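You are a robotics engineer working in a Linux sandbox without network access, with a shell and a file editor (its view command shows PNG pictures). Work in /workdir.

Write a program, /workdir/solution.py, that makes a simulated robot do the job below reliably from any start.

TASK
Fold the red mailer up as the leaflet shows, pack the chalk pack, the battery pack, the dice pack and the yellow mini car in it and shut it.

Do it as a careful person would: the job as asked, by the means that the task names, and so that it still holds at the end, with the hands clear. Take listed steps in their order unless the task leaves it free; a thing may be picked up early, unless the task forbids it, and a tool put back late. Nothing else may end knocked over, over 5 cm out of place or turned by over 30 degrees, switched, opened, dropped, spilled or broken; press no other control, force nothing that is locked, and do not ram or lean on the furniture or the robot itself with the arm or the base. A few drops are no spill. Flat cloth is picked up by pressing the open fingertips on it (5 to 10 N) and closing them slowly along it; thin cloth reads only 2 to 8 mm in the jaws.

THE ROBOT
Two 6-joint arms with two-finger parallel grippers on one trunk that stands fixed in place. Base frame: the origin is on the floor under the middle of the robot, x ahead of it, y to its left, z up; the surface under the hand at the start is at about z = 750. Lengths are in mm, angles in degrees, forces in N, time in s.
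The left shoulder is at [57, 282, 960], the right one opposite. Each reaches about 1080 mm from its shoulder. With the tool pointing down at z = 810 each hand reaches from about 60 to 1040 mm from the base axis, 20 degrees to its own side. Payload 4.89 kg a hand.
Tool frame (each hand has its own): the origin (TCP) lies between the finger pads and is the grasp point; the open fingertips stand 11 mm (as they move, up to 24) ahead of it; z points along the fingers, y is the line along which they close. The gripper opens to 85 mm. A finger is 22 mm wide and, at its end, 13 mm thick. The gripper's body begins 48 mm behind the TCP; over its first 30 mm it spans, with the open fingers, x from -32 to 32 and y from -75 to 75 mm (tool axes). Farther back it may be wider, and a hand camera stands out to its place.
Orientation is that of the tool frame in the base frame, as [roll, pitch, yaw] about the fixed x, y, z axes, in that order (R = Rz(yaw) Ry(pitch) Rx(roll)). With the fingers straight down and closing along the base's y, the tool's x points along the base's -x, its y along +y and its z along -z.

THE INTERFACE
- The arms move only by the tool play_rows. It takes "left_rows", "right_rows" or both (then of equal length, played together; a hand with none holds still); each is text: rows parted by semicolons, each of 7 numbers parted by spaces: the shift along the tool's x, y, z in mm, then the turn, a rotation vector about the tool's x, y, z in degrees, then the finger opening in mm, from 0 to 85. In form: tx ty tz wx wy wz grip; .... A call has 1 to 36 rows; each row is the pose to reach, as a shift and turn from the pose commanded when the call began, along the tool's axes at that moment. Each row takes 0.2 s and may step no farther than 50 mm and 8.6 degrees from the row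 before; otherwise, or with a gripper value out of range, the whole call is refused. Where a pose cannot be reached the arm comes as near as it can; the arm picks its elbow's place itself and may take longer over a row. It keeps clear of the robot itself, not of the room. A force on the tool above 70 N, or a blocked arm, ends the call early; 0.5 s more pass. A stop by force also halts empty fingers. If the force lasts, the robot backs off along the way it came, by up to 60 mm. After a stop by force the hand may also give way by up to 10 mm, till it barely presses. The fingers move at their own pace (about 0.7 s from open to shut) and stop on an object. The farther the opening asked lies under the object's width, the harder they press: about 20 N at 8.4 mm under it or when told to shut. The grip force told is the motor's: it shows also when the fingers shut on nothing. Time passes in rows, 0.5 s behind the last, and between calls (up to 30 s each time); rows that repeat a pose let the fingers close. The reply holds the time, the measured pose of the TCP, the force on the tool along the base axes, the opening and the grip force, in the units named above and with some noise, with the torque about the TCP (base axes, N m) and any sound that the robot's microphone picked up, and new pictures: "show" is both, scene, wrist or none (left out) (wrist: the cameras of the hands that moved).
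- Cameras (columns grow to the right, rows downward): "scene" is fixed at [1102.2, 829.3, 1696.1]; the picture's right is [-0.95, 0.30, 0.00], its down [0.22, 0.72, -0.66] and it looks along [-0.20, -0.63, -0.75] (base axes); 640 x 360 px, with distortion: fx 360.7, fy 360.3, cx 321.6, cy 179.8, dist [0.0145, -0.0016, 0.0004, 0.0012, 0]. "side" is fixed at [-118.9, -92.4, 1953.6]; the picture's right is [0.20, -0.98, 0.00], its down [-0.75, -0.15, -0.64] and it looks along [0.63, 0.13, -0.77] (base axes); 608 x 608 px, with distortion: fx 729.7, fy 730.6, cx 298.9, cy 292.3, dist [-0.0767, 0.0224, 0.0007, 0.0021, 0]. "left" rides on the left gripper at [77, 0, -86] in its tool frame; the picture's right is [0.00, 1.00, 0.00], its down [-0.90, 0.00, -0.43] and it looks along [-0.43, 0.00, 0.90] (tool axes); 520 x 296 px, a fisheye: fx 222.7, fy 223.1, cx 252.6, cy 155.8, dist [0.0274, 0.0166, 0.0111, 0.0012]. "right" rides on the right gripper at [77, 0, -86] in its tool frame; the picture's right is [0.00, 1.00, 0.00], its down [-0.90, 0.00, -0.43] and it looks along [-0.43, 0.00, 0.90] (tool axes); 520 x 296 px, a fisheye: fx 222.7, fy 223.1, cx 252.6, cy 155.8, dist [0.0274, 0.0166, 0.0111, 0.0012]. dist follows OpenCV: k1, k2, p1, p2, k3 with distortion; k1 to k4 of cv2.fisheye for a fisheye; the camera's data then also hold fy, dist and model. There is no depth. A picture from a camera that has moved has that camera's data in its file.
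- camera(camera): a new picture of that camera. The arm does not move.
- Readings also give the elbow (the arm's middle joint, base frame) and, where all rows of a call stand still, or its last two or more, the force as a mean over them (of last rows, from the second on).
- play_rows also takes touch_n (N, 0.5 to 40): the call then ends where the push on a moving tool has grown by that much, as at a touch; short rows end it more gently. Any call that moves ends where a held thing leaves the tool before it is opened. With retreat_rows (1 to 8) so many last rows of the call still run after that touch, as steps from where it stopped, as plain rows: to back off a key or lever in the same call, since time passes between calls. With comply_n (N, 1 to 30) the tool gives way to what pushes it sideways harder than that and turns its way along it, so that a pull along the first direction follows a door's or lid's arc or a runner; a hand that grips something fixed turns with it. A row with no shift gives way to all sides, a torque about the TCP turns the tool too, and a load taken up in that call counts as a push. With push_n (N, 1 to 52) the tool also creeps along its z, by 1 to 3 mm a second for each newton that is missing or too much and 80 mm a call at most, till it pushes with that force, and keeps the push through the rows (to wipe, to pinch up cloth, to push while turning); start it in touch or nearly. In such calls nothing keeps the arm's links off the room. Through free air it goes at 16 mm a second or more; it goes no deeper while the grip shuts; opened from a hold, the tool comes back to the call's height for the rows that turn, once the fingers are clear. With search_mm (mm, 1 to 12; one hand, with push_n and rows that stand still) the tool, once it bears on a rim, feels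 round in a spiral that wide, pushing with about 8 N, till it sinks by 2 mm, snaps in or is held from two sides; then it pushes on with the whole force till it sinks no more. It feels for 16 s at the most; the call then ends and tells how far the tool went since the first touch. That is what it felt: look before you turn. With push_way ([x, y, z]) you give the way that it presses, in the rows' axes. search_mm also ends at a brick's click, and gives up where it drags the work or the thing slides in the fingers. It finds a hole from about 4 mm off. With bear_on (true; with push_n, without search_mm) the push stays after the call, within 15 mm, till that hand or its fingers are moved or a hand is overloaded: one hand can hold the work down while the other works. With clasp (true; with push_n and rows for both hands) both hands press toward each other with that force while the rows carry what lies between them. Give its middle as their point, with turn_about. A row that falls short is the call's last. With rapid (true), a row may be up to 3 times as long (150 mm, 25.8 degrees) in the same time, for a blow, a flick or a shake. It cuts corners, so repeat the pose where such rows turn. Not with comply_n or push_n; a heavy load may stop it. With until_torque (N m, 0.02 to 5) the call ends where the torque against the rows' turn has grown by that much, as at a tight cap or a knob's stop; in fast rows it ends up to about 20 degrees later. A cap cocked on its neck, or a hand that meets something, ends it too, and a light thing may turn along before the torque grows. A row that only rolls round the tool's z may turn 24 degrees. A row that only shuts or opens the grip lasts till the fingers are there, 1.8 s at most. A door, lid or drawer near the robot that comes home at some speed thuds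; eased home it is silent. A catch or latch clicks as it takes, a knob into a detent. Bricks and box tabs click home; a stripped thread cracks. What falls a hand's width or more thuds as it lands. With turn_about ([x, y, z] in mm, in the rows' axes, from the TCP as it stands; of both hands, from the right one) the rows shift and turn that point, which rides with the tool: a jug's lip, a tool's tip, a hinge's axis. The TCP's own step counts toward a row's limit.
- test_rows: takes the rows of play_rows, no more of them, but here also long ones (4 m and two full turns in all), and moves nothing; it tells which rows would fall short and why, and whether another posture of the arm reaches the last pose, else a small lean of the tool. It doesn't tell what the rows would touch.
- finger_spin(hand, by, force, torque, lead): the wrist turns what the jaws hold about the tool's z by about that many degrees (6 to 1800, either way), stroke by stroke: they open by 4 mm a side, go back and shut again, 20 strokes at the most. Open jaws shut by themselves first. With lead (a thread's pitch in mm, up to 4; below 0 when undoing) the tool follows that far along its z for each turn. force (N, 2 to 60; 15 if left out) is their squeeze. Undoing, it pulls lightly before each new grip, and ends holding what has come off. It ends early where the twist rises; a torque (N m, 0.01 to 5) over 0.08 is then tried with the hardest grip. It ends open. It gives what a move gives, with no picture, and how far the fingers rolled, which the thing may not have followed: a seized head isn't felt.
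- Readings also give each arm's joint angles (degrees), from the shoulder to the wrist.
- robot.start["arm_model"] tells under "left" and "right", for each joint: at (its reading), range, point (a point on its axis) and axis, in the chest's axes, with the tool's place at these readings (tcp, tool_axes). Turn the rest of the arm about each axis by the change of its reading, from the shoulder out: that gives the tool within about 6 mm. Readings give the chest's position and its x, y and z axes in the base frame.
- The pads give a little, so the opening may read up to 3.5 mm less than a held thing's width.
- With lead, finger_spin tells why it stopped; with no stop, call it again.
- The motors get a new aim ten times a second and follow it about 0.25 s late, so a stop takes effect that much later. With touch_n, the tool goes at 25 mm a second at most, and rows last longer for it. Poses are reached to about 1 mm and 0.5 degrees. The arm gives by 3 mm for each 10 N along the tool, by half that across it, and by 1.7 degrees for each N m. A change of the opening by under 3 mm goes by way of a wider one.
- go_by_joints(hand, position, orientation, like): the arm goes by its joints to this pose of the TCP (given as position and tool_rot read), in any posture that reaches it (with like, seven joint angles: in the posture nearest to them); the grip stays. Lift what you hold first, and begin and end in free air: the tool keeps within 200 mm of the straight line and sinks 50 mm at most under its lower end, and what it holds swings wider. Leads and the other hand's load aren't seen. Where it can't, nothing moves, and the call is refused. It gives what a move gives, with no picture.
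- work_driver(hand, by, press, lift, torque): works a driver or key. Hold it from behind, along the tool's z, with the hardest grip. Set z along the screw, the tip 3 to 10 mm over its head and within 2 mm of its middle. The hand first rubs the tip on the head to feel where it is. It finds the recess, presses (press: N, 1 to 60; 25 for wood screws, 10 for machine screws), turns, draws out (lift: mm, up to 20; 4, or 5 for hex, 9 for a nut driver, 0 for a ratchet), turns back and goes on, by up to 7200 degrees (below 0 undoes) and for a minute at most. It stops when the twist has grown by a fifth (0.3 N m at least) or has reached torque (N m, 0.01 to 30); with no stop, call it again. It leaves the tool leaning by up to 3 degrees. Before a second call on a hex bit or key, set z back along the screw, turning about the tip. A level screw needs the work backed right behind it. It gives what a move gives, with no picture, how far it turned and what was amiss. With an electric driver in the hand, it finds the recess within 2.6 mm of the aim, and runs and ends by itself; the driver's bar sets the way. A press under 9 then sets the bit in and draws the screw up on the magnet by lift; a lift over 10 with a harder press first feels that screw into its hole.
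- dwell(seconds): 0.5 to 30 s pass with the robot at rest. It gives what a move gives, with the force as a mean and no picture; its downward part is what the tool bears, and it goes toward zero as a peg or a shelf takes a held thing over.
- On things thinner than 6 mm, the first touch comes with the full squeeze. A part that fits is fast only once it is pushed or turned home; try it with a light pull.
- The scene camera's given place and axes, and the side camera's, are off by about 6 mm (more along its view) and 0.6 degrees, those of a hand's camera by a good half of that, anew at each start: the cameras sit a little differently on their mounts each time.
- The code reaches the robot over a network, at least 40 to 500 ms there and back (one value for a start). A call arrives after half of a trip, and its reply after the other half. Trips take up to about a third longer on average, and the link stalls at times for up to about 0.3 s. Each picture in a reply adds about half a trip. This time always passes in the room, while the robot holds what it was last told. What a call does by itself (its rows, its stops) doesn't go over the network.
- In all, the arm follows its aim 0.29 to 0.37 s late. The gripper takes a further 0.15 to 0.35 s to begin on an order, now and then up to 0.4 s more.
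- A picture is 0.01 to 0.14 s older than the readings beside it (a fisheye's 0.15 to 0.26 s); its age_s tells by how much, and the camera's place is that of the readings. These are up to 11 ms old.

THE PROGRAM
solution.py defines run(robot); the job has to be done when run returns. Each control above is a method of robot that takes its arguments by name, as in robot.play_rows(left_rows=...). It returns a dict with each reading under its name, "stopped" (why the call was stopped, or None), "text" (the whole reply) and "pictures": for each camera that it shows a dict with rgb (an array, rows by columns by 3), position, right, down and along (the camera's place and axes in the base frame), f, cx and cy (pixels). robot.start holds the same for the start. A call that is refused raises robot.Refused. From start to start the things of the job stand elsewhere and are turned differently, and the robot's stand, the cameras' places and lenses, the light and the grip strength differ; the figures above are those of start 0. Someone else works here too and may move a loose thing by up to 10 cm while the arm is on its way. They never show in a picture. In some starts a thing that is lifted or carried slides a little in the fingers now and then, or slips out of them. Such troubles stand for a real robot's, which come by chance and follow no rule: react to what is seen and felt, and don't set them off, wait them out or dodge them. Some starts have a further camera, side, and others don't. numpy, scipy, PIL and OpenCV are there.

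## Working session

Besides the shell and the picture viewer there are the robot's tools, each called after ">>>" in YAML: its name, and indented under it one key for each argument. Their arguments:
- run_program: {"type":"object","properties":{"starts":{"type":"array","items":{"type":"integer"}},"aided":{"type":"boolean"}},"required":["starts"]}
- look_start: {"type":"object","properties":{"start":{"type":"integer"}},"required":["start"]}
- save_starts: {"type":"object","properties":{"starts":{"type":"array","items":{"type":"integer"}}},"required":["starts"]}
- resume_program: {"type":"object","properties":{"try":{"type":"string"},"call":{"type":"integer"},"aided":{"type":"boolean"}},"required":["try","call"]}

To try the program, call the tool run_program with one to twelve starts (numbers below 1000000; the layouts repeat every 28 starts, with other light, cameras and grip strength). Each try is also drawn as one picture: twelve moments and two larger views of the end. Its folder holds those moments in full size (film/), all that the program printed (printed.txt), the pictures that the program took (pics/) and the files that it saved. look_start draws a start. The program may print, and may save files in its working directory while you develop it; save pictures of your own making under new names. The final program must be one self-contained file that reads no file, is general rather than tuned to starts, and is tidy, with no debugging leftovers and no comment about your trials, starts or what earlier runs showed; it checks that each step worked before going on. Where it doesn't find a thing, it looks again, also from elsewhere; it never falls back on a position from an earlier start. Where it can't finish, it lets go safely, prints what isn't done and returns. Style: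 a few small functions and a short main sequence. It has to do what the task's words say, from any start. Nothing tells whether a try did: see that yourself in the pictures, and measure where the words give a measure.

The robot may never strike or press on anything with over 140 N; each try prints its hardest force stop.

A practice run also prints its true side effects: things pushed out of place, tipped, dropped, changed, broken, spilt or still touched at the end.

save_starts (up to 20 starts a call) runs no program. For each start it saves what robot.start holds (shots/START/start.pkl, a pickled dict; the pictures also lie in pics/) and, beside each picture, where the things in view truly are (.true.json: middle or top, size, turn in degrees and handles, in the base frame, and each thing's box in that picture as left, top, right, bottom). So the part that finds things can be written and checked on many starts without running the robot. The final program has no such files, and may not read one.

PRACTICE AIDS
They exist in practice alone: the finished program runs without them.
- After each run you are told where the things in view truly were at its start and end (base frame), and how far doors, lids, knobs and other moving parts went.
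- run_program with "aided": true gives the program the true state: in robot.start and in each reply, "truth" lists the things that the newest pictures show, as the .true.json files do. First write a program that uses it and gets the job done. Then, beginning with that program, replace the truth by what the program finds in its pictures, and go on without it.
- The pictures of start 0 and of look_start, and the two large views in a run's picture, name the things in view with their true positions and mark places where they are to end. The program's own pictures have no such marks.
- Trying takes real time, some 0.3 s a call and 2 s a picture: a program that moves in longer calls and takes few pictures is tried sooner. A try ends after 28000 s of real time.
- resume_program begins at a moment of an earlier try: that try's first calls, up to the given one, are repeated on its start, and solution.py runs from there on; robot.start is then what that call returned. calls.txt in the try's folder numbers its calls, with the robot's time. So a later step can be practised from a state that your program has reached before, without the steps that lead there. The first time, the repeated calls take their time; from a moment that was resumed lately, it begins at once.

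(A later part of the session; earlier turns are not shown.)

```bash
cd /workdir; ls; wc -l src/*; cat src/10_geometry.py src/20_mailer.py
```

```text
__pycache__
dev
geo.py
pics
runs
shots
solution.py
src
start0
summ.py
  163 src/10_geometry.py
   97 src/20_mailer.py
  126 src/30_arms.py
  146 src/40_robot.py
  385 src/50_seeing.py
  186 src/60_plan.py
  283 src/70_steps.py
  103 src/80_job.py
   47 src/aid.py
   30 src/dev.py
   24 src/fake.py
    2 src/mk.sh
    3 src/show.sh
 1595 total
"""Fold the red mailer, pack the four goods in it and shut it.

One hand pins the mailer to the table while the other works on a crease.  Before each step the mailer is
measured in the pictures and the step is rehearsed against a model of the arms and the room; where it
would not fit, the mailer is first slid to a better place.  Units are mm, degrees, N and s.
"""
import itertools
import re
from collections import namedtuple

import cv2
import numpy as np
from scipy import ndimage
from scipy.spatial import ConvexHull, cKDTree
from scipy.spatial.transform import Rotation

X, Y, Z = np.eye(3)
TABLE = 750.0
HANDS = ("left", "right")
CAMERAS = ("scene", *HANDS)
OTHER = {"left": "right", "right": "left"}
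BOTH = (1, -1)


class Trouble(Exception):
    """A step did not go as it should."""


# ---------------------------------------------------------------- geometry

def sin(degrees):
    return np.sin(np.radians(degrees))


def cos(degrees):
    return np.cos(np.radians(degrees))


def atan(y, x):
    return np.degrees(np.arctan2(y, x))


def wrap(degrees):
    return (degrees + 180) % 360 - 180


def vec(*parts):
    return np.array(parts, float)


def norm(v):
    return np.linalg.norm(v, axis=-1)


def unit(v):
    return v / norm(v)[..., None]


def dot(a, b):
    return (a * b).sum(-1)


def heading(degrees):
    return np.stack([cos(degrees), sin(degrees), 0 * degrees], -1)


def turn(axis, degrees):
    return Rotation.from_rotvec(np.multiply.outer(degrees, axis), degrees=True).as_matrix()


def axes(z, x):
    """Axes with this z and with x as near as may be to the given one."""
    z = unit(z)
    x = unit(x - z * (x @ z))
    return np.c_[x, np.cross(z, x), z]


class Pose:
    """A place and axes; for a tool also the finger opening."""

    def __init__(self, p, R, grip=0.0):
        self.p, self.R, self.grip = np.asarray(p, float), R, grip

    def __matmul__(self, other):
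        return Pose(self.p + self.R @ other.p, self.R @ other.R, other.grip)

    def inverse(self):
        return Pose(-self.R.T @ self.p, self.R.T)

    def apply(self, points):
        return self.p + points @ self.R.T

    def shifted(self, by):
        return Pose(self.p + by, self.R, self.grip)

    def backed(self, distance):
        return self.shifted(-distance * self.R[:, 2])

    def opened(self, grip):
        return Pose(self.p, self.R, grip)


WORLD = Pose((0, 0, 0), np.eye(3))


def on_table(x, y, yaw):
    return Pose((x, y, TABLE), turn(Z, yaw))


def placed(points, places):
    """The points of a thing that stands on the table, for each of the places (x, y, yaw)."""
    return at_height(places[:, :2], TABLE)[:, None] + points @ turn(Z, -places[:, 2])


def at_height(points, z):
    return np.c_[points, np.full(len(points), z)]


def rim_of(outline, spacing):
    """Points along the sides of a polygon, and the outward direction at each."""
    corners = at_height(np.array(outline, float), 0)
    ahead = np.roll(corners, -1, 0)
    sense = np.sign(np.cross(corners, ahead)[:, 2].sum())
    points, outward = [], []
    for a, b in zip(corners, ahead):
        count = int(norm(b - a) / spacing) + 1
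        points += [a + (b - a) * (i + .5) / count for i in range(count)]
        outward += [sense * np.cross(unit(b - a), Z)] * count
    return np.array(points), np.array(outward)


def between(poses, step=45, swing=8):
    """The poses after the first, with as many put between them as these limits ask for."""
    rows = []
    for a, b in zip(poses, poses[1:]):
        spin = Rotation.from_matrix(a.R.T @ b.R).as_rotvec(degrees=True)
        count = int(max(norm(b.p - a.p) / step, norm(spin) / swing)) + 1
        parts = np.arange(1, count + 1) / count
        rows += [Pose(a.p + t * (b.p - a.p), a.R @ R, a.grip + t * (b.grip - a.grip))
                 for t, R in zip(parts, turn(spin, parts))]
    return rows


def finger_length(grip):
    """How far the fingertips stand ahead of the TCP."""
    return np.sqrt(57 ** 2 - (grip / 2 - 6) ** 2) - 32.7


def leaning(toward, degrees, camera):
    """Tool axes with the fingers down, the wrist tipped toward one side and the camera on another."""
    return axes(-Z * cos(degrees) - toward * sin(degrees), camera)


def tips(point, R, grip=0.0):
    """The tool pose that has the middle between the fingertips at the point."""
    return Pose(point - R[:, 2] * finger_length(grip), R, grip)


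def outer_tip(point, out, lean, camera, grip=85.0):
    """The tool pose, leaning outward, that has the end of the outer finger's pad at the point."""
    across = out * cos(lean) - Z * sin(lean)
    return tips(point - across * grip / 2, leaning(out, lean, camera), grip)


# ---------------------------------------------------------------- the mailer
# Its frame lies on the table under the middle of the base, x to the right and y toward the lid.

CARD = 2.7
HALF_DEPTH, WALL, LID, WING_ROOT = 56.6, 58.5, 109.4, 91.8
SIDE = {1: "right", -1: "left"}
Panel = namedtuple("Panel", "parent hinge out outline")


def cut_blank():
    """The panels of the flat blank, each with the crease on which it hangs."""
    def mirrored(half):
        return half + [(-x, y) for x, y in reversed(half)]

    def strip(x0, y0, x1, y1):
        return [(x0, -y0), (x1, -y1), (x1, y1), (x0, y0)]

    panels = {
        "base": Panel(None, None, None, mirrored([(103.2, -56.6), (103.2, 56.6)])),
        "front wall": Panel("base", -56.6 * Y, -Y, mirrored([(100, -56.6), (100, -115), (11.5, -115), (6, -105)])),
        "back wall": Panel("base", 56.6 * Y, Y, mirrored([(100, 56.6), (100, 115.1)])),
        "lid": Panel("back wall", 115.1 * Y, Y, mirrored([(91.8, 115.1), (91.8, 224.5)])),
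        "tuck flap": Panel("lid", 224.5 * Y, Y, mirrored([(87.2, 224.5), (86.2, 260), (80, 271), (67, 276.3)])),
    }
    ear = [(100, 58.5), (151.5, 60), (151.5, 97), (126, 111), (100, 112.6)]
    wing = [(91.8, 116), (109, 123.5), (124, 137.5), (141, 163), (141, 199.5), (91.8, 217.3)]
    for s, side in SIDE.items():
        for name, parent, x, outline in (
                ("front ear", "front wall", 100, [(x, -y) for x, y in ear]),
                ("back ear", "back wall", 100, ear),
                ("lid wing", "lid", WING_ROOT, wing),
                ("outer wall", "base", 103.2, strip(103.2, 56.6, 162.3, 56.6)),
                ("wall top", f"{side} outer wall", 162.3, strip(162.3, 53, 169.1, 53)),
                ("inner wall", f"{side} wall top", 169.1, strip(169.1, 53, 225, 50.3))):
            panels[f"{side} {name}"] = Panel(parent, s * x * X, s * X, [(s * x, y) for x, y in outline])
    return panels


def carried_by(name):
    """The panels that move when this one is folded."""
    return [name] + [far for near, panel in PANELS.items() if panel.parent == name for far in carried_by(near)]


def insides(spacing):
    """Evenly spread points inside each panel."""
    lattice = np.array(list(itertools.product(np.arange(-216, 217, spacing), np.arange(-110, 277, spacing), [1.0])))
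    return {name: lattice[(lattice @ bounds.T).max(1) < 0] for name, bounds in BOUNDS.items()}


PANELS = cut_blank()
CREASES = list(PANELS)[1:]
RIMS = {name: rim_of(panel.outline, 7) for name, panel in PANELS.items()}
BOUNDS = {name: ConvexHull(panel.outline).equations for name, panel in PANELS.items()}
COARSE, FINE = insides(24), insides(8)
FACES = {name: np.vstack([COARSE[name], RIMS[name][0][::5], at_height(PANELS[name].outline, 1)]) for name in PANELS}


def folded(angles):
    """The pose of each panel in the mailer's frame, for these angles of the creases."""
    poses = {"base": WORLD}
    turns = turn(np.cross([PANELS[name].out for name in CREASES], Z) * [[angles[name]] for name in CREASES], 1.0)
    for name, R in zip(CREASES, turns):
        hinge = PANELS[name].hinge + Z * CARD / 2
        poses[name] = poses[PANELS[name].parent] @ Pose(hinge - R @ hinge, R)
    return poses


class Mailer:
    """Where the mailer lies (x, y, yaw) and how far each of its creases is folded."""

    def __init__(self, place=(0, 0, 0), angles=()):
        self.place = vec(*place)
        self.angles = {**dict.fromkeys(CREASES, 0.0), **dict(angles)}

    @property
    def frame(self):
        return on_table(*self.place)

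    def bent(self, angles):
        return Mailer(self.place, {**self.angles, **angles})

    def points(self, which=FACES):
        """Points all over the card, in the mailer's frame."""
        return np.vstack([pose.apply(which[name]) for name, pose in folded(self.angles).items()])

    @property
    def lid_lean(self):
        """How far the lid leans back from upright."""
        return 90 - self.angles["back wall"] - self.angles["lid"]

    def lid_axes(self, lean):
        """The middle of the lid's hinge, the way up the lid and the way out of its inner face, at this lean."""
        wall = self.angles["back wall"]
        hinge = vec(0, HALF_DEPTH + WALL * cos(wall), CARD / 2 + WALL * sin(wall))
        return hinge, vec(0, sin(lean), cos(lean)), vec(0, -cos(lean), sin(lean))
```

```bash
cd /workdir; cat src/30_arms.py src/40_robot.py
```

```text
# ---------------------------------------------------------------- the arms and the room as solids

UPPER_ARM, FOREARM, WRIST_LINK, WRIST_OFFSET, WRIST_TO_TCP = 425.0, 392.2, 100.0, 134.0, 242.0
SHOULDER = {"left": vec(60, 420, 960), "right": vec(60, -420, 960)}
ARM_RADII = vec(62, 62, 62, 62, 50, 50, 50, 58, 46, 46, 48, 44, 42)
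TOOL_RADII = vec(11, 11, 16, 16, 34, 34, 42, 24)
RADII = np.r_[ARM_RADII, TOOL_RADII]
ARM, TOOL = slice(0, len(ARM_RADII)), slice(len(ARM_RADII), None)
Posture = namedtuple("Posture", "balls slack")


def tool_balls(grip):
    """Centres of balls that fill the gripper and its camera, in the tool's frame."""
    finger, tip = grip / 2 + 5, finger_length(grip)
    return np.array([(0, finger, tip - 11), (0, -finger, tip - 11), (0, finger + 8, tip - 42),
                     (0, -finger - 8, tip - 42), (0, 38, -72), (0, -38, -72), (0, 0, -120), (77, 0, -90)])


def posture(name, poses, places=None):
    """An arm along a path, which is given in the base frame or else in the mailer's at each of the places.

    Gives the centres of balls that fill the arm and how far it stays from its limits, by place and pose.
    """
    origin, spin = np.zeros((1, 3)), np.eye(3)[None]
    if places is not None:
        origin, spin = at_height(places[:, :2], TABLE), turn(Z, places[:, 2])
    p = origin[:, None] + np.array([pose.p for pose in poses]) @ spin.transpose(0, 2, 1)
    R = spin[:, None] @ np.array([pose.R for pose in poses])
    hand, shoulder, z = (1 if name == "right" else -1), SHOULDER[name], R[..., 2]
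    wrist = p - WRIST_TO_TCP * z
    reach = wrist - shoulder
    radius = np.maximum(norm(reach[..., :2]), WRIST_OFFSET)
    out = heading(atan(reach[..., 1], reach[..., 0]) - hand * np.degrees(np.arcsin(WRIST_OFFSET / radius)))
    inward = hand * np.cross(Z, out)
    pitch = atan(dot(z, out), -z[..., 2])[..., None]
    link = out * cos(pitch) + Z * sin(pitch)
    knuckle = wrist - WRIST_LINK * link
    far, high = dot(knuckle - shoulder, out), knuckle[..., 2] - shoulder[2]
    span = np.hypot(far, high)
    bend = np.degrees(np.arccos(np.clip((span ** 2 - UPPER_ARM ** 2 - FOREARM ** 2) / (2 * UPPER_ARM * FOREARM), -1, 1)))
    lift = atan(far, high) - atan(FOREARM * sin(bend), UPPER_ARM + FOREARM * cos(bend))
    elbow = shoulder + UPPER_ARM * (out * sin(lift)[..., None] + Z * cos(lift)[..., None])
    cuff = knuckle - 127 * inward
    roll = atan(-dot(R[..., 0], np.cross(z, link)), -dot(R[..., 0], link))
    slack = np.min([UPPER_ARM + FOREARM - span, radius - WRIST_OFFSET - 50, 4 * (160 - bend), 4 * (lift + 90),
                    4 * (lift + bend + pitch[..., 0] + 60), 4 * (174 - abs(roll)), 400 * (.93 - abs(dot(z, inward))),
                    cuff[..., 2] - TABLE - 73], 0)
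    slack[:, 1:][abs(np.diff(roll)) > 180] = -100
    arm = [shoulder + 138 * inward + t * (elbow - shoulder) for t in (0, .5, 1)]
    arm += [elbow + t * (cuff - elbow) for t in (0, .3, .55, .8, 1)]
    arm += [knuckle - 20 * link, knuckle + 30 * link, wrist - 20 * z, wrist + 30 * z, wrist + 80 * z]
    tool = p[..., None, :] + np.array([tool_balls(pose.grip) for pose in poses]) @ R.swapaxes(-1, -2)
    return Posture(np.concatenate([np.stack(arm, -2), tool], -2).astype(np.float32), slack)


def gap_between(balls, still):
    """The least gap, by place, between an arm on its path and the other at rest.

    The two tools are drawn too stout for close work, and the steps see to it that they pass each other.
    """
    squares = dot(balls, balls)[..., None] + dot(still, still)[..., None, :] - 2 * balls @ still.swapaxes(-1, -2)
    gaps = np.sqrt(np.maximum(squares.min(-3), 0)) - RADII[:, None] - RADII
    gaps[..., TOOL, TOOL] += 30
    return gaps.min((-1, -2))


class Solid:
    """A convex solid, bounded by planes, each given as a point and an outward normal."""

    def __init__(self, *planes):
        self.planes = planes
        self.normals = np.array([normal for _, normal in planes], np.float32)
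        self.offsets = np.array([point @ normal for point, normal in planes], np.float32)

    def distance(self, points):
        return (self.normals @ points.reshape(-1, 3).T - self.offsets[:, None]).max(0).reshape(points.shape[:-1])


def block(frame, size):
    """A block that stands on the frame's origin."""
    sides = [(frame.apply(s * axis * half), frame.R @ (s * axis))
             for axis, half in ((X, size[0] / 2), (Y, size[1] / 2)) for s in BOTH]
    return Solid(*sides, (frame.apply(Z * size[2]), Z))


DEPTH, SHEET, BOARD = 600, (420, 297), (150, 300, 9)
LEANING_SHEET = Pose(SHEET[1] / 2 * vec(0, sin(30), cos(30)), turn(X, 60))


def leaflet_sheet(place):
    return on_table(*place) @ LEANING_SHEET


class Room:
    """The places of the table's front edge, the leaflet and the board, and what has to keep clear of them."""

    def __init__(self, table, leaflet, board):
        self.table, self.leaflet, self.board = table, leaflet, board

    def solids(self):
        table, sheet = on_table(*self.table), leaflet_sheet(self.leaflet)
        tent = block(on_table(*self.leaflet) @ Pose(130 * Y, np.eye(3)), (SHEET[0], 260, 260))
        return (Solid((table.apply(DEPTH * Y), -table.R[:, 1])), Solid(*tent.planes, (sheet.p, sheet.R[:, 2])),
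                block(on_table(0, 0, 0), (380, 1160, 60)), block(on_table(*self.board), (*BOARD[:2], 32)))

    def gap(self, points, radii=0.0):
        return np.min([solid.distance(points) for solid in self.solids()], 0) - radii

    def support(self, points):
        """How far points lie within the table's front edge and between the things that stand on it."""
        x, y, _ = np.moveaxis(on_table(*self.table).inverse().apply(points), -1, 0)
        ends = on_table(*self.table).inverse().apply(at_height(np.array([self.leaflet[:2], self.board[:2]]), TABLE))[:, 0]
        return np.minimum(y, np.minimum(x - ends.min() + 80, ends.max() + 80 - x))

    def margin(self, arm):
        """How far an arm stays from its limits and from the room, by place."""
        return np.minimum(arm.slack, self.gap(arm.balls, RADII).min(-1)).min(-1)

    def mailer_margin(self, mailer, places):
        """How far the mailer stays from other things and its base from the table's edge, by place."""
        def margin(some):
            return np.minimum(self.gap(placed(points, some)).min(-1), self.support(placed(FACES["base"], some)).min(-1))

        points = mailer.points()
        return np.hstack([margin(places[i:i + 500]) for i in range(0, len(places), 500)])

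# ---------------------------------------------------------------- moving the hands

class Rig:
    """The robot, its latest readings and what is known of the room and the mailer."""

    def __init__(self, robot):
        self.robot, self.readings, self.heard = robot, dict(robot.start), ""
        self.room, self.mailer = None, Mailer()
        self.mounts = {camera: np.zeros(6) for camera in CAMERAS}
        self.hands = {name: Hand(self, name) for name in HANDS}

    def call(self, control, **arguments):
        reply = getattr(self.robot, control)(**arguments)
        self.readings.update(reply)
        self.heard += " ".join(re.findall(r"heard:.*", reply["text"]))
        return reply


class Hand:
    """One hand.  Poses and directions are in the mailer's frame unless another is named."""

    def __init__(self, rig, name):
        self.rig, self.name = rig, name
        self.aim = self.measured().opened(min(self.opening, 85))

    def reading(self, what):
        return np.array(self.rig.readings[f"{self.name}_{what}"], float)

    @property
    def opening(self):
        return float(self.reading("opening"))

    @property
    def here(self):
        return self.rig.mailer.frame.inverse() @ self.aim

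    def measured(self):
        return Pose(self.reading("position"), Rotation.from_euler("xyz", self.reading("tool_rot"), True).as_matrix())

    def felt(self, direction):
        """The force on the tool along a direction."""
        return self.reading("wrist_force") @ self.rig.mailer.frame.R @ direction

    def take_stock(self):
        """Work out the commanded pose anew from the measured one and from how the arm gives under load."""
        pose = self.measured()
        load = pose.R.T @ self.reading("wrist_force")
        give = load * (.17, .17, .3) if norm(load) > 2.5 else np.zeros(3)
        self.aim = pose.shifted(-pose.R @ give).opened(self.aim.grip)

    def row_text(self, pose):
        step = self.aim.inverse() @ pose
        numbers = (*step.p, *Rotation.from_matrix(step.R).as_rotvec(degrees=True), np.clip(pose.grip, 0, 85))
        return " ".join(f"{number:.2f}" for number in numbers)

    def play(self, rows, **options):
        """Play rows in the base frame, in as many calls as it takes.  Tells whether a touch ended them."""
        while rows:
            near = itertools.takewhile(lambda row: np.trace(self.aim.R.T @ row.R) > -.7, rows[:36])
            count = max(1, len(list(near)))
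            text = "; ".join(map(self.row_text, rows[:count]))
            stopped = self.rig.call("play_rows", **{f"{self.name}_rows": text}, **options)["stopped"]
            self.aim = rows[count - 1]
            if stopped or "push_n" in options:
                self.take_stock()
            if stopped and "held thing left" in stopped:
                done = int(re.search(r"row (\d+)", stopped).group(1))
                rows = between([self.aim, rows[done - 1]]) + rows[done:]
            elif stopped and "touch_n" in options:
                return True
            elif stopped:
                raise Trouble(f"the {self.name} arm was stopped: {stopped}")
            else:
                rows = rows[count:]
        return False

    def move(self, *poses, step=45, hold=0, frame=None, **options):
        frame = frame or self.rig.mailer.frame
        rows = between([self.aim] + [frame @ pose for pose in poses], step)
        return self.play(rows + rows[-1:] * hold, **options)

    def arrive(self, *poses, frame=None):
        """Move through free air and make sure of where the hand has come to."""
        self.move(*poses, frame=frame)
        goal = self.aim
        self.take_stock()
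        if norm(self.aim.p - goal.p) > 3.5:
            self.move(goal, frame=WORLD)
            self.take_stock()
        self.require(norm(self.aim.p - goal.p) < 7, f"the {self.name} hand fell short")

    def travel(self, pose, frame=None):
        """Go to a pose in free air by a way that is clear of everything."""
        goal = (frame or self.rig.mailer.frame) @ pose
        self.arrive(*clear_way(self.rig, self.name, goal), frame=WORLD)

    def grip(self, opening, hold=2):
        self.move(self.here.opened(opening), hold=hold)

    def press(self, force, rows=6, keep=False):
        """Press straight down; with keep, go on pressing while the other hand works."""
        way = [float(part) for part in self.aim.R.T @ -Z]
        self.play([self.aim] * rows, push_n=force, push_way=way, **({"bear_on": True} if keep else {}))

    def ease_off(self):
        self.move(self.measured().shifted(Z * 18).opened(self.aim.grip), frame=WORLD)
        self.take_stock()

    def wait(self, seconds):
        self.rig.call("dwell", seconds=seconds)

    def look(self):
        find_mailer(self.rig)

    def require(self, condition, complaint):
        if not condition:
            raise Trouble(complaint)


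class Rehearsal:
    """Stands in for a hand: notes the poses that a step asks for and has everything go well."""

    opening = 0.0

    def __init__(self):
        self.poses = []

    @property
    def here(self):
        return self.poses[-1]

    def move(self, *poses, **options):
        self.poses += poses
        return True

    arrive = travel = move

    def felt(self, direction):
        return 20.0

    def nothing(self, *arguments, **options):
        pass

    grip = press = ease_off = wait = look = require = nothing
```

```bash
cd /workdir; cat src/50_seeing.py
```

```text
# ---------------------------------------------------------------- pictures

class View:
    """One picture: how it maps to space, where it is red and where the robot or the leaflet hides things."""

    sights = {}

    def __init__(self, rig, camera, picture):
        self.camera, self.lens, self.mount = camera, picture, rig.mounts[camera]
        self.given = Pose(picture["position"], np.c_[picture["right"], picture["down"], picture["along"]])
        rgb = cv2.GaussianBlur(picture["rgb"].astype(np.float32), (0, 0), .6) + 2
        pixels = rgb[::4, ::4].reshape(-1, 3)
        grey = pixels[pixels.max(1) < 1.5 * pixels.min(1)]
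        self.rgb = rgb / np.median(grey[grey.sum(1) >= np.median(grey.sum(1))], 0)
        r, g, b = self.rgb.transpose(2, 0, 1)
        self.redness = r - (g + b) / 2
        red = (r > 1.5 * g) & (r > 1.5 * b) & (g < 1.35 * b)
        red &= ndimage.binary_erosion(red) | (self.redness > .55 * ndimage.maximum_filter(self.redness, 3))
        self.hidden, near_robot = self.robot_masks(rig)
        dark = (self.rgb.max(2) < np.where(near_robot, .45, .15)) & ~red
        self.card = np.where(red, 1, np.where(self.hidden | ndimage.binary_dilation(dark), 0, -1)).astype(np.float32)
        if rig.room:
            self.mask_leaflet(rig.room.leaflet)

    @property
    def pose(self):
        return self.given @ Pose(self.mount[:3], turn(self.mount[3:], 1.0))

    def project(self, points):
        x, y, z = np.moveaxis(self.pose.inverse().apply(points), -1, 0)
        k = self.lens["dist"]
        if self.lens["model"] == "fisheye":
            radius = np.hypot(x, y) + 1e-9
            angle = np.arctan2(radius, z)
            scale = angle * np.polyval([*k[::-1], 1], angle * angle) / radius
            u, v = x * scale, y * scale
        else:
            x, y = np.clip(np.array([x, y]) / np.maximum(z, 1), -2, 2)
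            square = x * x + y * y
            scale = np.polyval([k[4], k[1], k[0], 1], square) + 2 * (k[2] * y + k[3] * x)
            u, v = x * scale + k[3] * square, y * scale + k[2] * square
        return np.stack([self.lens["f"] * u + self.lens["cx"], self.lens["fy"] * v + self.lens["cy"]], -1)

    def rays(self, pixels=None):
        """The direction in which these pixels look, or all; none beyond the picture."""
        if self.camera not in self.sights:
            lens, (rows, columns) = self.lens, np.indices(self.rgb.shape[:2])
            flat = np.stack([(columns - lens["cx"]) / lens["f"], (rows - lens["cy"]) / lens["fy"]], -1)
            undistort = cv2.fisheye.undistortPoints if lens["model"] == "fisheye" else cv2.undistortPoints
            flat = undistort(flat.reshape(-1, 1, 2), np.eye(3), np.array(lens["dist"], float)).reshape(flat.shape)
            self.sights[self.camera] = unit(np.dstack([flat, np.ones(rows.shape)])).transpose(2, 0, 1).astype(np.float32)
        parts = [part if pixels is None else read_off(part, pixels) for part in self.sights[self.camera]]
        return np.stack(parts, -1) @ self.pose.R.T.astype(np.float32)

    def robot_masks(self, rig):
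        """Where the picture shows the arms, and where it might."""
        def cover(balls, radii):
            balls = (balls - self.pose.p).astype(np.float32)
            mask = (rays @ balls.T > np.sqrt(np.maximum(0, dot(balls, balls) - radii ** 2))).any(-1)
            return cv2.resize(mask.astype(np.uint8), self.rgb.shape[1::-1], interpolation=cv2.INTER_NEAREST) > 0

        rays, sure, maybe = self.rays()[::2, ::2], False, False
        for name, hand in rig.hands.items():
            balls = posture(name, [hand.measured().opened(min(hand.opening, 85))]).balls[0, 0]
            if name == self.camera:
                sure, maybe = sure | cover(balls[TOOL][:4], TOOL_RADII[:4]), maybe | cover(balls[TOOL][:6], TOOL_RADII[:6] + 25)
            else:
                sure, maybe = sure | cover(balls, RADII + 6), maybe | cover(balls, RADII + 35)
            sure |= cover(SHOULDER[name] - np.outer((0, 70, 140), Z), np.full(3, 80))
        return sure, maybe

    def mask_leaflet(self, leaflet):
        x, y = pierce(leaflet_sheet(leaflet), self.pose.p, self.rays())
        self.card[(abs(x) < SHEET[0] / 2 + 8) & (abs(y) < SHEET[1] / 2 + 8)] = 0

    def sample(self, image, points):
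        """What a map of this picture holds where it shows the points."""
        return read_off(image, self.project(points))


def read_off(image, pixels):
    return ndimage.map_coordinates(image, np.moveaxis(pixels[..., ::-1], -1, 0), order=1)


def pierce(plane, eye, rays):
    """Where rays from the eye meet the xy plane of a pose, in its axes; far out where they miss it."""
    eye, rays = plane.inverse().apply(eye), rays @ plane.R
    reach = -eye[2] / np.where(rays[..., 2] * eye[2] < 0, rays[..., 2], -1e-9 * eye[2])
    return eye[0] + reach * rays[..., 0], eye[1] + reach * rays[..., 1]


def best_place(score, around, span, step):
    """The place (x, y, yaw) that scores best and its score: first on a grid, then on finer ones."""
    span, step = vec(*span), vec(*step)
    for _ in range(3):
        offsets = [np.arange(-(half // stride), half // stride + 1) * stride for half, stride in zip(span, step)]
        places = around + np.array(list(itertools.product(*offsets)))
        scores = np.hstack([score(places[i:i + 1000]) for i in range(0, len(places), 1000)])
        around, span, step = places[scores.argmax()], np.minimum(span, step * 1.01), step / 3
    return around, scores.max()


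def contrast(view, image, inner, outer, limit):
    """A score for places: by how much a map is higher at the inner points of a thing than at the outer ones."""
    def score(places):
        inside, outside = (view.sample(image, placed(points, places)) for points in (inner, outer))
        return np.clip(np.where(inside * outside == 0, 0, inside - outside), -limit, limit).mean(-1) / limit
    return score


def rim_pairs(size, gaps):
    """Points just inside and just outside the rim of a rectangle."""
    rim, out = rim_of([(s * size[0] / 2, t * size[1] / 2) for s, t in ((1, 1), (-1, 1), (-1, -1), (1, -1))], 40)
    return (np.vstack([rim + s * gap * out for gap in gaps]) for s in (-1, 1))


# ---------------------------------------------------------------- finding the room

def find_blank(view):
    """The place of the flat blank: the largest red patch on the plane of the table, within the arms' reach."""
    grid = np.stack(np.meshgrid(np.arange(100, 1100, 5.), np.arange(-900, 900, 5.), TABLE), -1)[:, :, 0]
    patches, count = ndimage.label(view.sample(view.card, grid) > 0)
    if not count:
        raise Trouble("nothing red is in view")
    middle = grid[patches == np.bincount(patches.ravel())[1:].argmax() + 1].mean(0)
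    place, score = best_place(overlap([view], Mailer()), vec(*middle[:2], 0), (120, 120, 180), (15, 15, 9))
    if score < .6:
        raise Trouble("no flat blank is in view")
    return place


def find_table(view, blank):
    """The place of the table's front edge: dark before it, and a bluer wall a table's depth behind it."""
    line = np.arange(-500, 500, 20)[:, None] * X
    plain = (view.card < 1) & ~view.hidden
    light = np.log(view.rgb.sum(2)) * plain
    blue = np.log(view.rgb[..., 2] / view.rgb[..., 0]) * plain
    edge = contrast(view, light, np.vstack([line + 6 * Y, line + 16 * Y]), np.vstack([line - 6 * Y, line - 16 * Y]), .25)
    wall = contrast(view, blue, line + (DEPTH + 25) * Y, line + (DEPTH - 25) * Y, .06)

    def place(guesses):
        return np.c_[blank[:2] - guesses[:, :1] * heading(guesses[:, 2] + 90)[:, :2], guesses[:, 2]]

    facing = atan(blank[1], blank[0]) - 90
    guess = best_place(lambda guesses: edge(place(guesses)) + wall(place(guesses)) / 2,
                       vec(DEPTH / 2, 0, facing), (DEPTH / 2 - 30, 0, 90), (9, 1, 1.5))[0]
    return place(guess[None])[0]


def on_the_table(table, score, step):
    """The place on the table that scores best, and its score."""
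    def place(guesses):
        return np.c_[placed(at_height(guesses[:, :2], 0), table[None])[0, :, :2], guesses[:, 2] + table[2]]

    guess, best = best_place(lambda guesses: score(place(guesses)), vec(0, DEPTH / 2, 0), (800, DEPTH / 2 - 40, step[2]),
                             (step[0], step[0], step[1]))
    return place(guess[None])[0], best


def find_leaflet(view, table, blank):
    """The place of the leaflet, whose paper is warmer in colour than wall and table."""
    warm = np.clip(np.log(view.rgb[..., 0] / view.rgb[..., 2]), -.1, .2) + 1
    warm[shows(view, Mailer(blank), view.rays()) | view.hidden] = 0
    inner, outer = (LEANING_SHEET.apply(points) for points in rim_pairs(SHEET, (6, 22)))
    place, score = on_the_table(table, contrast(view, warm, inner, outer, .1), (24, 7, 35))
    if score < .3:
        raise Trouble("the leaflet is not in view")
    return place


def board_score(view):
    r, g, b = view.rgb.transpose(2, 0, 1)
    wood = np.where(view.hidden | (view.card > 0), 0, 1 + (g > 1.2 * b) * (r > g) * 1.0)
    return contrast(view, wood, *(points + BOARD[2] * Z for points in rim_pairs(BOARD, (6, 20))), 1)


def find_room(view):
    blank = find_blank(view)
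    table = find_table(view, blank)
    leaflet = find_leaflet(view, table, blank)
    view.mask_leaflet(leaflet)
    board, score = on_the_table(table, board_score(view), (24, 12, 90))
    if score < .3:
        raise Trouble("the board is not in view")
    return Room(table, leaflet, board), Mailer(find_blank(view))


# ---------------------------------------------------------------- measuring the mailer

Outline = namedtuple("Outline", "points panels errors slopes due")


def overlap(views, mailer):
    """A score for places: how much of the mailer would lie where the pictures are red."""
    points = mailer.points(COARSE)
    return lambda places: np.mean([view.sample(view.card, placed(points, places)).mean(-1) for view in views], 0)


def faces_toward(view, mailer):
    """The pose of that face of each panel which the camera sees."""
    frame, eye = mailer.frame, view.pose.p
    poses = {name: frame @ pose for name, pose in folded(mailer.angles).items()}
    return {name: pose.backed(-CARD * ((eye - pose.p) @ pose.R[:, 2] > 0)) for name, pose in poses.items()}


def shows(view, mailer, rays, names=PANELS):
    """Which of the rays meet one of these panels."""
    met, eye, faces = np.zeros(rays.shape[:-1], bool), view.pose.p, faces_toward(view, mailer)
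    for name in names:
        spots = np.stack([*pierce(faces[name], eye, rays), np.ones(met.shape)], -1)
        met |= (spots @ BOUNDS[name].T).max(-1) < 0
    return met


def outline_errors(view, mailer, reach):
    """Points of the mailer's outline that the view shows, each with its panel and how far off the seen edge is.

    Also gives, for each point, by how much a shift of it would lessen that error.  Errors are in
    multiples of what is usual.
    """
    faces = faces_toward(view, mailer)
    points = np.vstack([faces[name].apply(RIMS[name][0]) for name in PANELS])
    outward = np.vstack([RIMS[name][1] @ faces[name].R.T for name in PANELS])
    panel = np.repeat(np.arange(len(PANELS)), [len(RIMS[name][0]) for name in PANELS])
    normals = np.array([face.R[:, 2] for face in faces.values()])[panel]
    pixels = view.project(points)
    slopes = np.stack([view.project(points + axis) - pixels for axis in (X, Y, Z)], 1)
    across = unit(dot(slopes.swapaxes(1, 2), np.cross(normals, outward)[:, None])[:, ::-1] * (1, -1) + 1e-9)
    slopes = dot(slopes, across[:, None])
    sense = np.sign(dot(slopes, outward))[:, None]
    across, slopes = across * sense, slopes * sense

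    def beside(offsets):
        return pixels[:, None] + across[:, None] * offsets[..., None]

    probes = beside(np.maximum(1, norm(slopes))[:, None] * vec(-1.5, 1.5, 4))
    rays = view.rays(probes)
    outlined = (shows(view, mailer, rays) == (True, False, False)).all(1) & (norm(rays).min(1) > .9)
    offsets = np.arange(-reach, reach + .1, .5)
    red = read_off(view.card, beside(offsets)) > .5
    ends = np.where(red[:, :-1] & ~red[:, 1:], abs(offsets[:-1]), np.inf)
    around = offsets[ends.argmin(1), None] + np.linspace(-2.5, 2.5, 11)
    card, redness = read_off(view.card, beside(around)), read_off(view.redness, beside(around))
    good = outlined & np.isfinite(ends.min(1)) & (card[:, :2].min(1) > .9) & (card[:, -2:].max(1) < -.9)
    share = (redness - redness[:, -1:]) / np.maximum(redness[:, :1] - redness[:, -1:], .02)
    errors = around[:, 0] + .5 * share.clip(0, 1.1).sum(1) - .25
    usual = np.hypot(.6, .7 * norm(slopes))
    due = outlined & (abs(read_off(view.card, beside(vec(-2, 2)))).min(1) > .9)
    return Outline(points[good], panel[good], (errors / usual)[good], (slopes / usual[:, None])[good], (due | good).sum())


def linearised(view, mailer, reach):
    """Outline errors, and how they change with the place, the creases and the mounts of the cameras."""
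    points, panel, errors, slopes, _ = outline_errors(view, mailer, reach)
    frame, poses, camera = mailer.frame, folded(mailer.angles), view.pose

    def turning(axis, pivot):
        return dot(slopes, np.cross(np.radians(axis), points - pivot))

    columns = [slopes[:, 0], slopes[:, 1], turning(Z, frame.p)]
    for name in CREASES:
        pose, moved = frame @ poses[name], np.isin(panel, [list(PANELS).index(far) for far in carried_by(name)])
        columns.append(moved * turning(pose.R @ np.cross(PANELS[name].out, Z), pose.apply(PANELS[name].hinge + Z * CARD / 2)))
    mount = np.array([*(-slopes @ axis for axis in camera.R.T), *(-turning(axis, camera.p) for axis in camera.R.T)])
    columns += [column * (name == view.camera) for name in CAMERAS for column in mount]
    return errors, np.array(columns).T


def fit_outline(views, mailer, doubt, mounts=None, reaches=(8, 5, 3, 3)):
    """Move the mailer till its outline lies on the pictures' red edges.

    The doubt says how far each crease may be off.  Mounts that are given are set right in the same go.
    """
    mount_doubt = np.hstack([vec(6, 6, 9, .6, .6, .6) * (1 if name == "scene" else .55) for name in CAMERAS])
    spread = np.r_[40, 40, 15, [doubt[name] for name in CREASES], mount_doubt * (1 if mounts else 1e-4)]
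    gone = np.zeros(len(spread))
    for reach in reaches:
        errors, slopes = (np.concatenate(parts) for parts in zip(*(linearised(view, mailer, reach) for view in views)))
        step, weights = 0 * gone, np.ones(len(errors))
        for scale in (4, 2, 1, 1, 1):
            weighted = slopes.T * weights / 4
            step = np.linalg.solve(weighted @ slopes + np.diag(spread ** -2.), weighted @ errors - gone / spread ** 2)
            weights = 1 / (1 + ((errors - slopes @ step) / scale) ** 2) ** 2
        gone += step
        mailer.place = mailer.place + step[:3]
        mailer.angles = {name: mailer.angles[name] + change for name, change in zip(CREASES, step[3:])}
        for name, change in zip(CAMERAS if mounts else (), step[-18:].reshape(3, 6)):
            mounts[name] += change


def agreement(views, mailer):
    """The share of the mailer's outline that the pictures bear out."""
    outlines = [outline_errors(view, mailer, 4) for view in views]
    return sum((abs(outline.errors) < 2).sum() for outline in outlines) / (10 + sum(outline.due for outline in outlines))


def scan_crease(views, mailer, name):
    """The angle of a crease at which its panels best explain the red that the rest leaves unexplained."""
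    moving, poses, now = carried_by(name), folded(mailer.angles), mailer.angles[name]
    crease = mailer.frame @ poses[name] @ Pose(PANELS[name].hinge + Z * CARD / 2, np.eye(3))
    relative = {far: crease.inverse() @ mailer.frame @ poses[far] for far in moving}
    angles = np.r_[now, np.arange(0 if PANELS[name].parent == "base" else -72, 125, 6)]
    spins = (crease.R @ turn(np.cross(PANELS[name].out, Z), angles - now)).swapaxes(1, 2)
    points = crease.p + np.vstack([relative[far].apply(FINE[far]) for far in moving]) @ spins
    normals = np.vstack([np.tile(relative[far].R[:, 2], (len(FINE[far]), 1)) for far in moving]) @ spins
    area = 0
    for view in views:
        rays = unit(points - view.pose.p)
        bare = ~shows(view, mailer, rays, [other for other in PANELS if other not in moving])
        area = area + 64 * (view.sample(view.card, points) * bare * abs(dot(rays, normals))).sum(1)
    return angles[np.argmax(area - 250 * (angles != now) - 4 * abs(angles - now))]


def misfit(views, mailer):
    """The area that is red in the pictures but not in the model, or the other way round."""
    middle, area = mailer.frame.apply(vec(0, 60, 30)), 0
    for view in views:
        rays, card = view.rays()[::3, ::3], view.card[::3, ::3]
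        near = (card != 0) & (norm(np.cross(rays, middle - view.pose.p)) < 450)
        wrong = shows(view, mailer, rays[near]) != (card[near] > 0)
        area += wrong.sum() * (3 * norm(middle - view.pose.p) / view.lens["f"]) ** 2
    return area


def measure_mailer(views, guesses, loose):
    """The mailer as the pictures show it, and how well they agree with it.

    Earlier guesses and simpler readings of the pictures are kept unless a later one fits clearly better.
    """
    def fitted(guess, scan):
        mailer = guess.bent({})
        doubt = {name: 10 if name in loose else 3 if abs(angle) > 3 else .5 for name, angle in guess.angles.items()}
        for _ in range(2 if scan else 0):
            for name in loose:
                mailer.angles[name] = scan_crease(views, mailer, name)
        fit_outline(views, mailer, doubt)
        return mailer

    def searched(guess):
        return Mailer(best_place(overlap(views, guess), guess.place, (140, 140, 40), (20, 20, 10))[0], guess.angles)

    best, least, share = None, np.inf, 0
    for starts in (guesses, map(searched, guesses)):
        for guess, scan in itertools.product(starts, (False, True)[:1 + bool(loose)]):
            mailer = fitted(guess, scan)
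            area = misfit(views, mailer)
            if area < least - 700:
                best, least, share = mailer, area, agreement(views, mailer)
        if share > .55:
            break
    return best, share


# ---------------------------------------------------------------- finding the goods

Good = namedtuple("Good", "name size colour set_down shove_to")
Spot = namedtuple("Spot", "middle yaw width")
GOODS = (Good("chalk pack", (74, 33, 17), lambda r, g, b: (g > 1.25 * r) & (g > 1.15 * b), -30, -61),
         Good("battery pack", (54, 31, 17), lambda r, g, b: (b > 1.3 * g) & (r > 1.1 * g) & (b > r), 0, -28),
         Good("dice pack", (68, 20, 19), lambda r, g, b: (b > 1.45 * g) & (g > 1.15 * r), 20, -2),
         Good("yellow mini car", (68, 29, 21), lambda r, g, b: (g > 2.3 * b) & (g < r) & (r < 1.45 * g), 40, None))


def spot_good(view, room, good):
    """Where this view shows a good on the table or the board, or None."""
    def on_level(pixels, floor):
        level = Pose(Z * (TABLE + floor + .65 * good.size[2]), np.eye(3))
        return np.stack([*pierce(level, view.pose.p, view.rays(pixels)), np.full(len(pixels), TABLE)], -1)

    coloured = good.colour(*view.rgb.transpose(2, 0, 1)) & (view.rgb.max(2) > .2)
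    patches, _ = ndimage.label(ndimage.binary_dilation(coloured, iterations=2))
    best = (.3, None)
    for label, box in enumerate(ndimage.find_objects(patches), 1):
        pixels = (np.argwhere(coloured[box] & (patches[box] == label)) + (box[0].start, box[1].start))[:, ::-1] * 1.0
        middle = on_level(pixels.mean(0)[None], BOARD[2])
        if len(pixels) < 10 or not -12 < on_table(*room.table).inverse().apply(middle[0])[1] < DEPTH:
            continue
        on_board = block(on_table(*room.board), BOARD).distance(middle)[0] < 0
        centre, sides, angle = cv2.minAreaRect(on_level(pixels, BOARD[2] * on_board)[:, :2].astype(np.float32))
        ratios = np.sort(sides)[::-1] / good.size[:2] + 1e-6
        likeness = np.prod(np.minimum(ratios, 1 / ratios))
        if likeness > best[0]:
            best = (likeness, Spot(vec(*centre, TABLE), angle + 90 * (sides[1] > sides[0]), min(sides)))
    return best[1]
```

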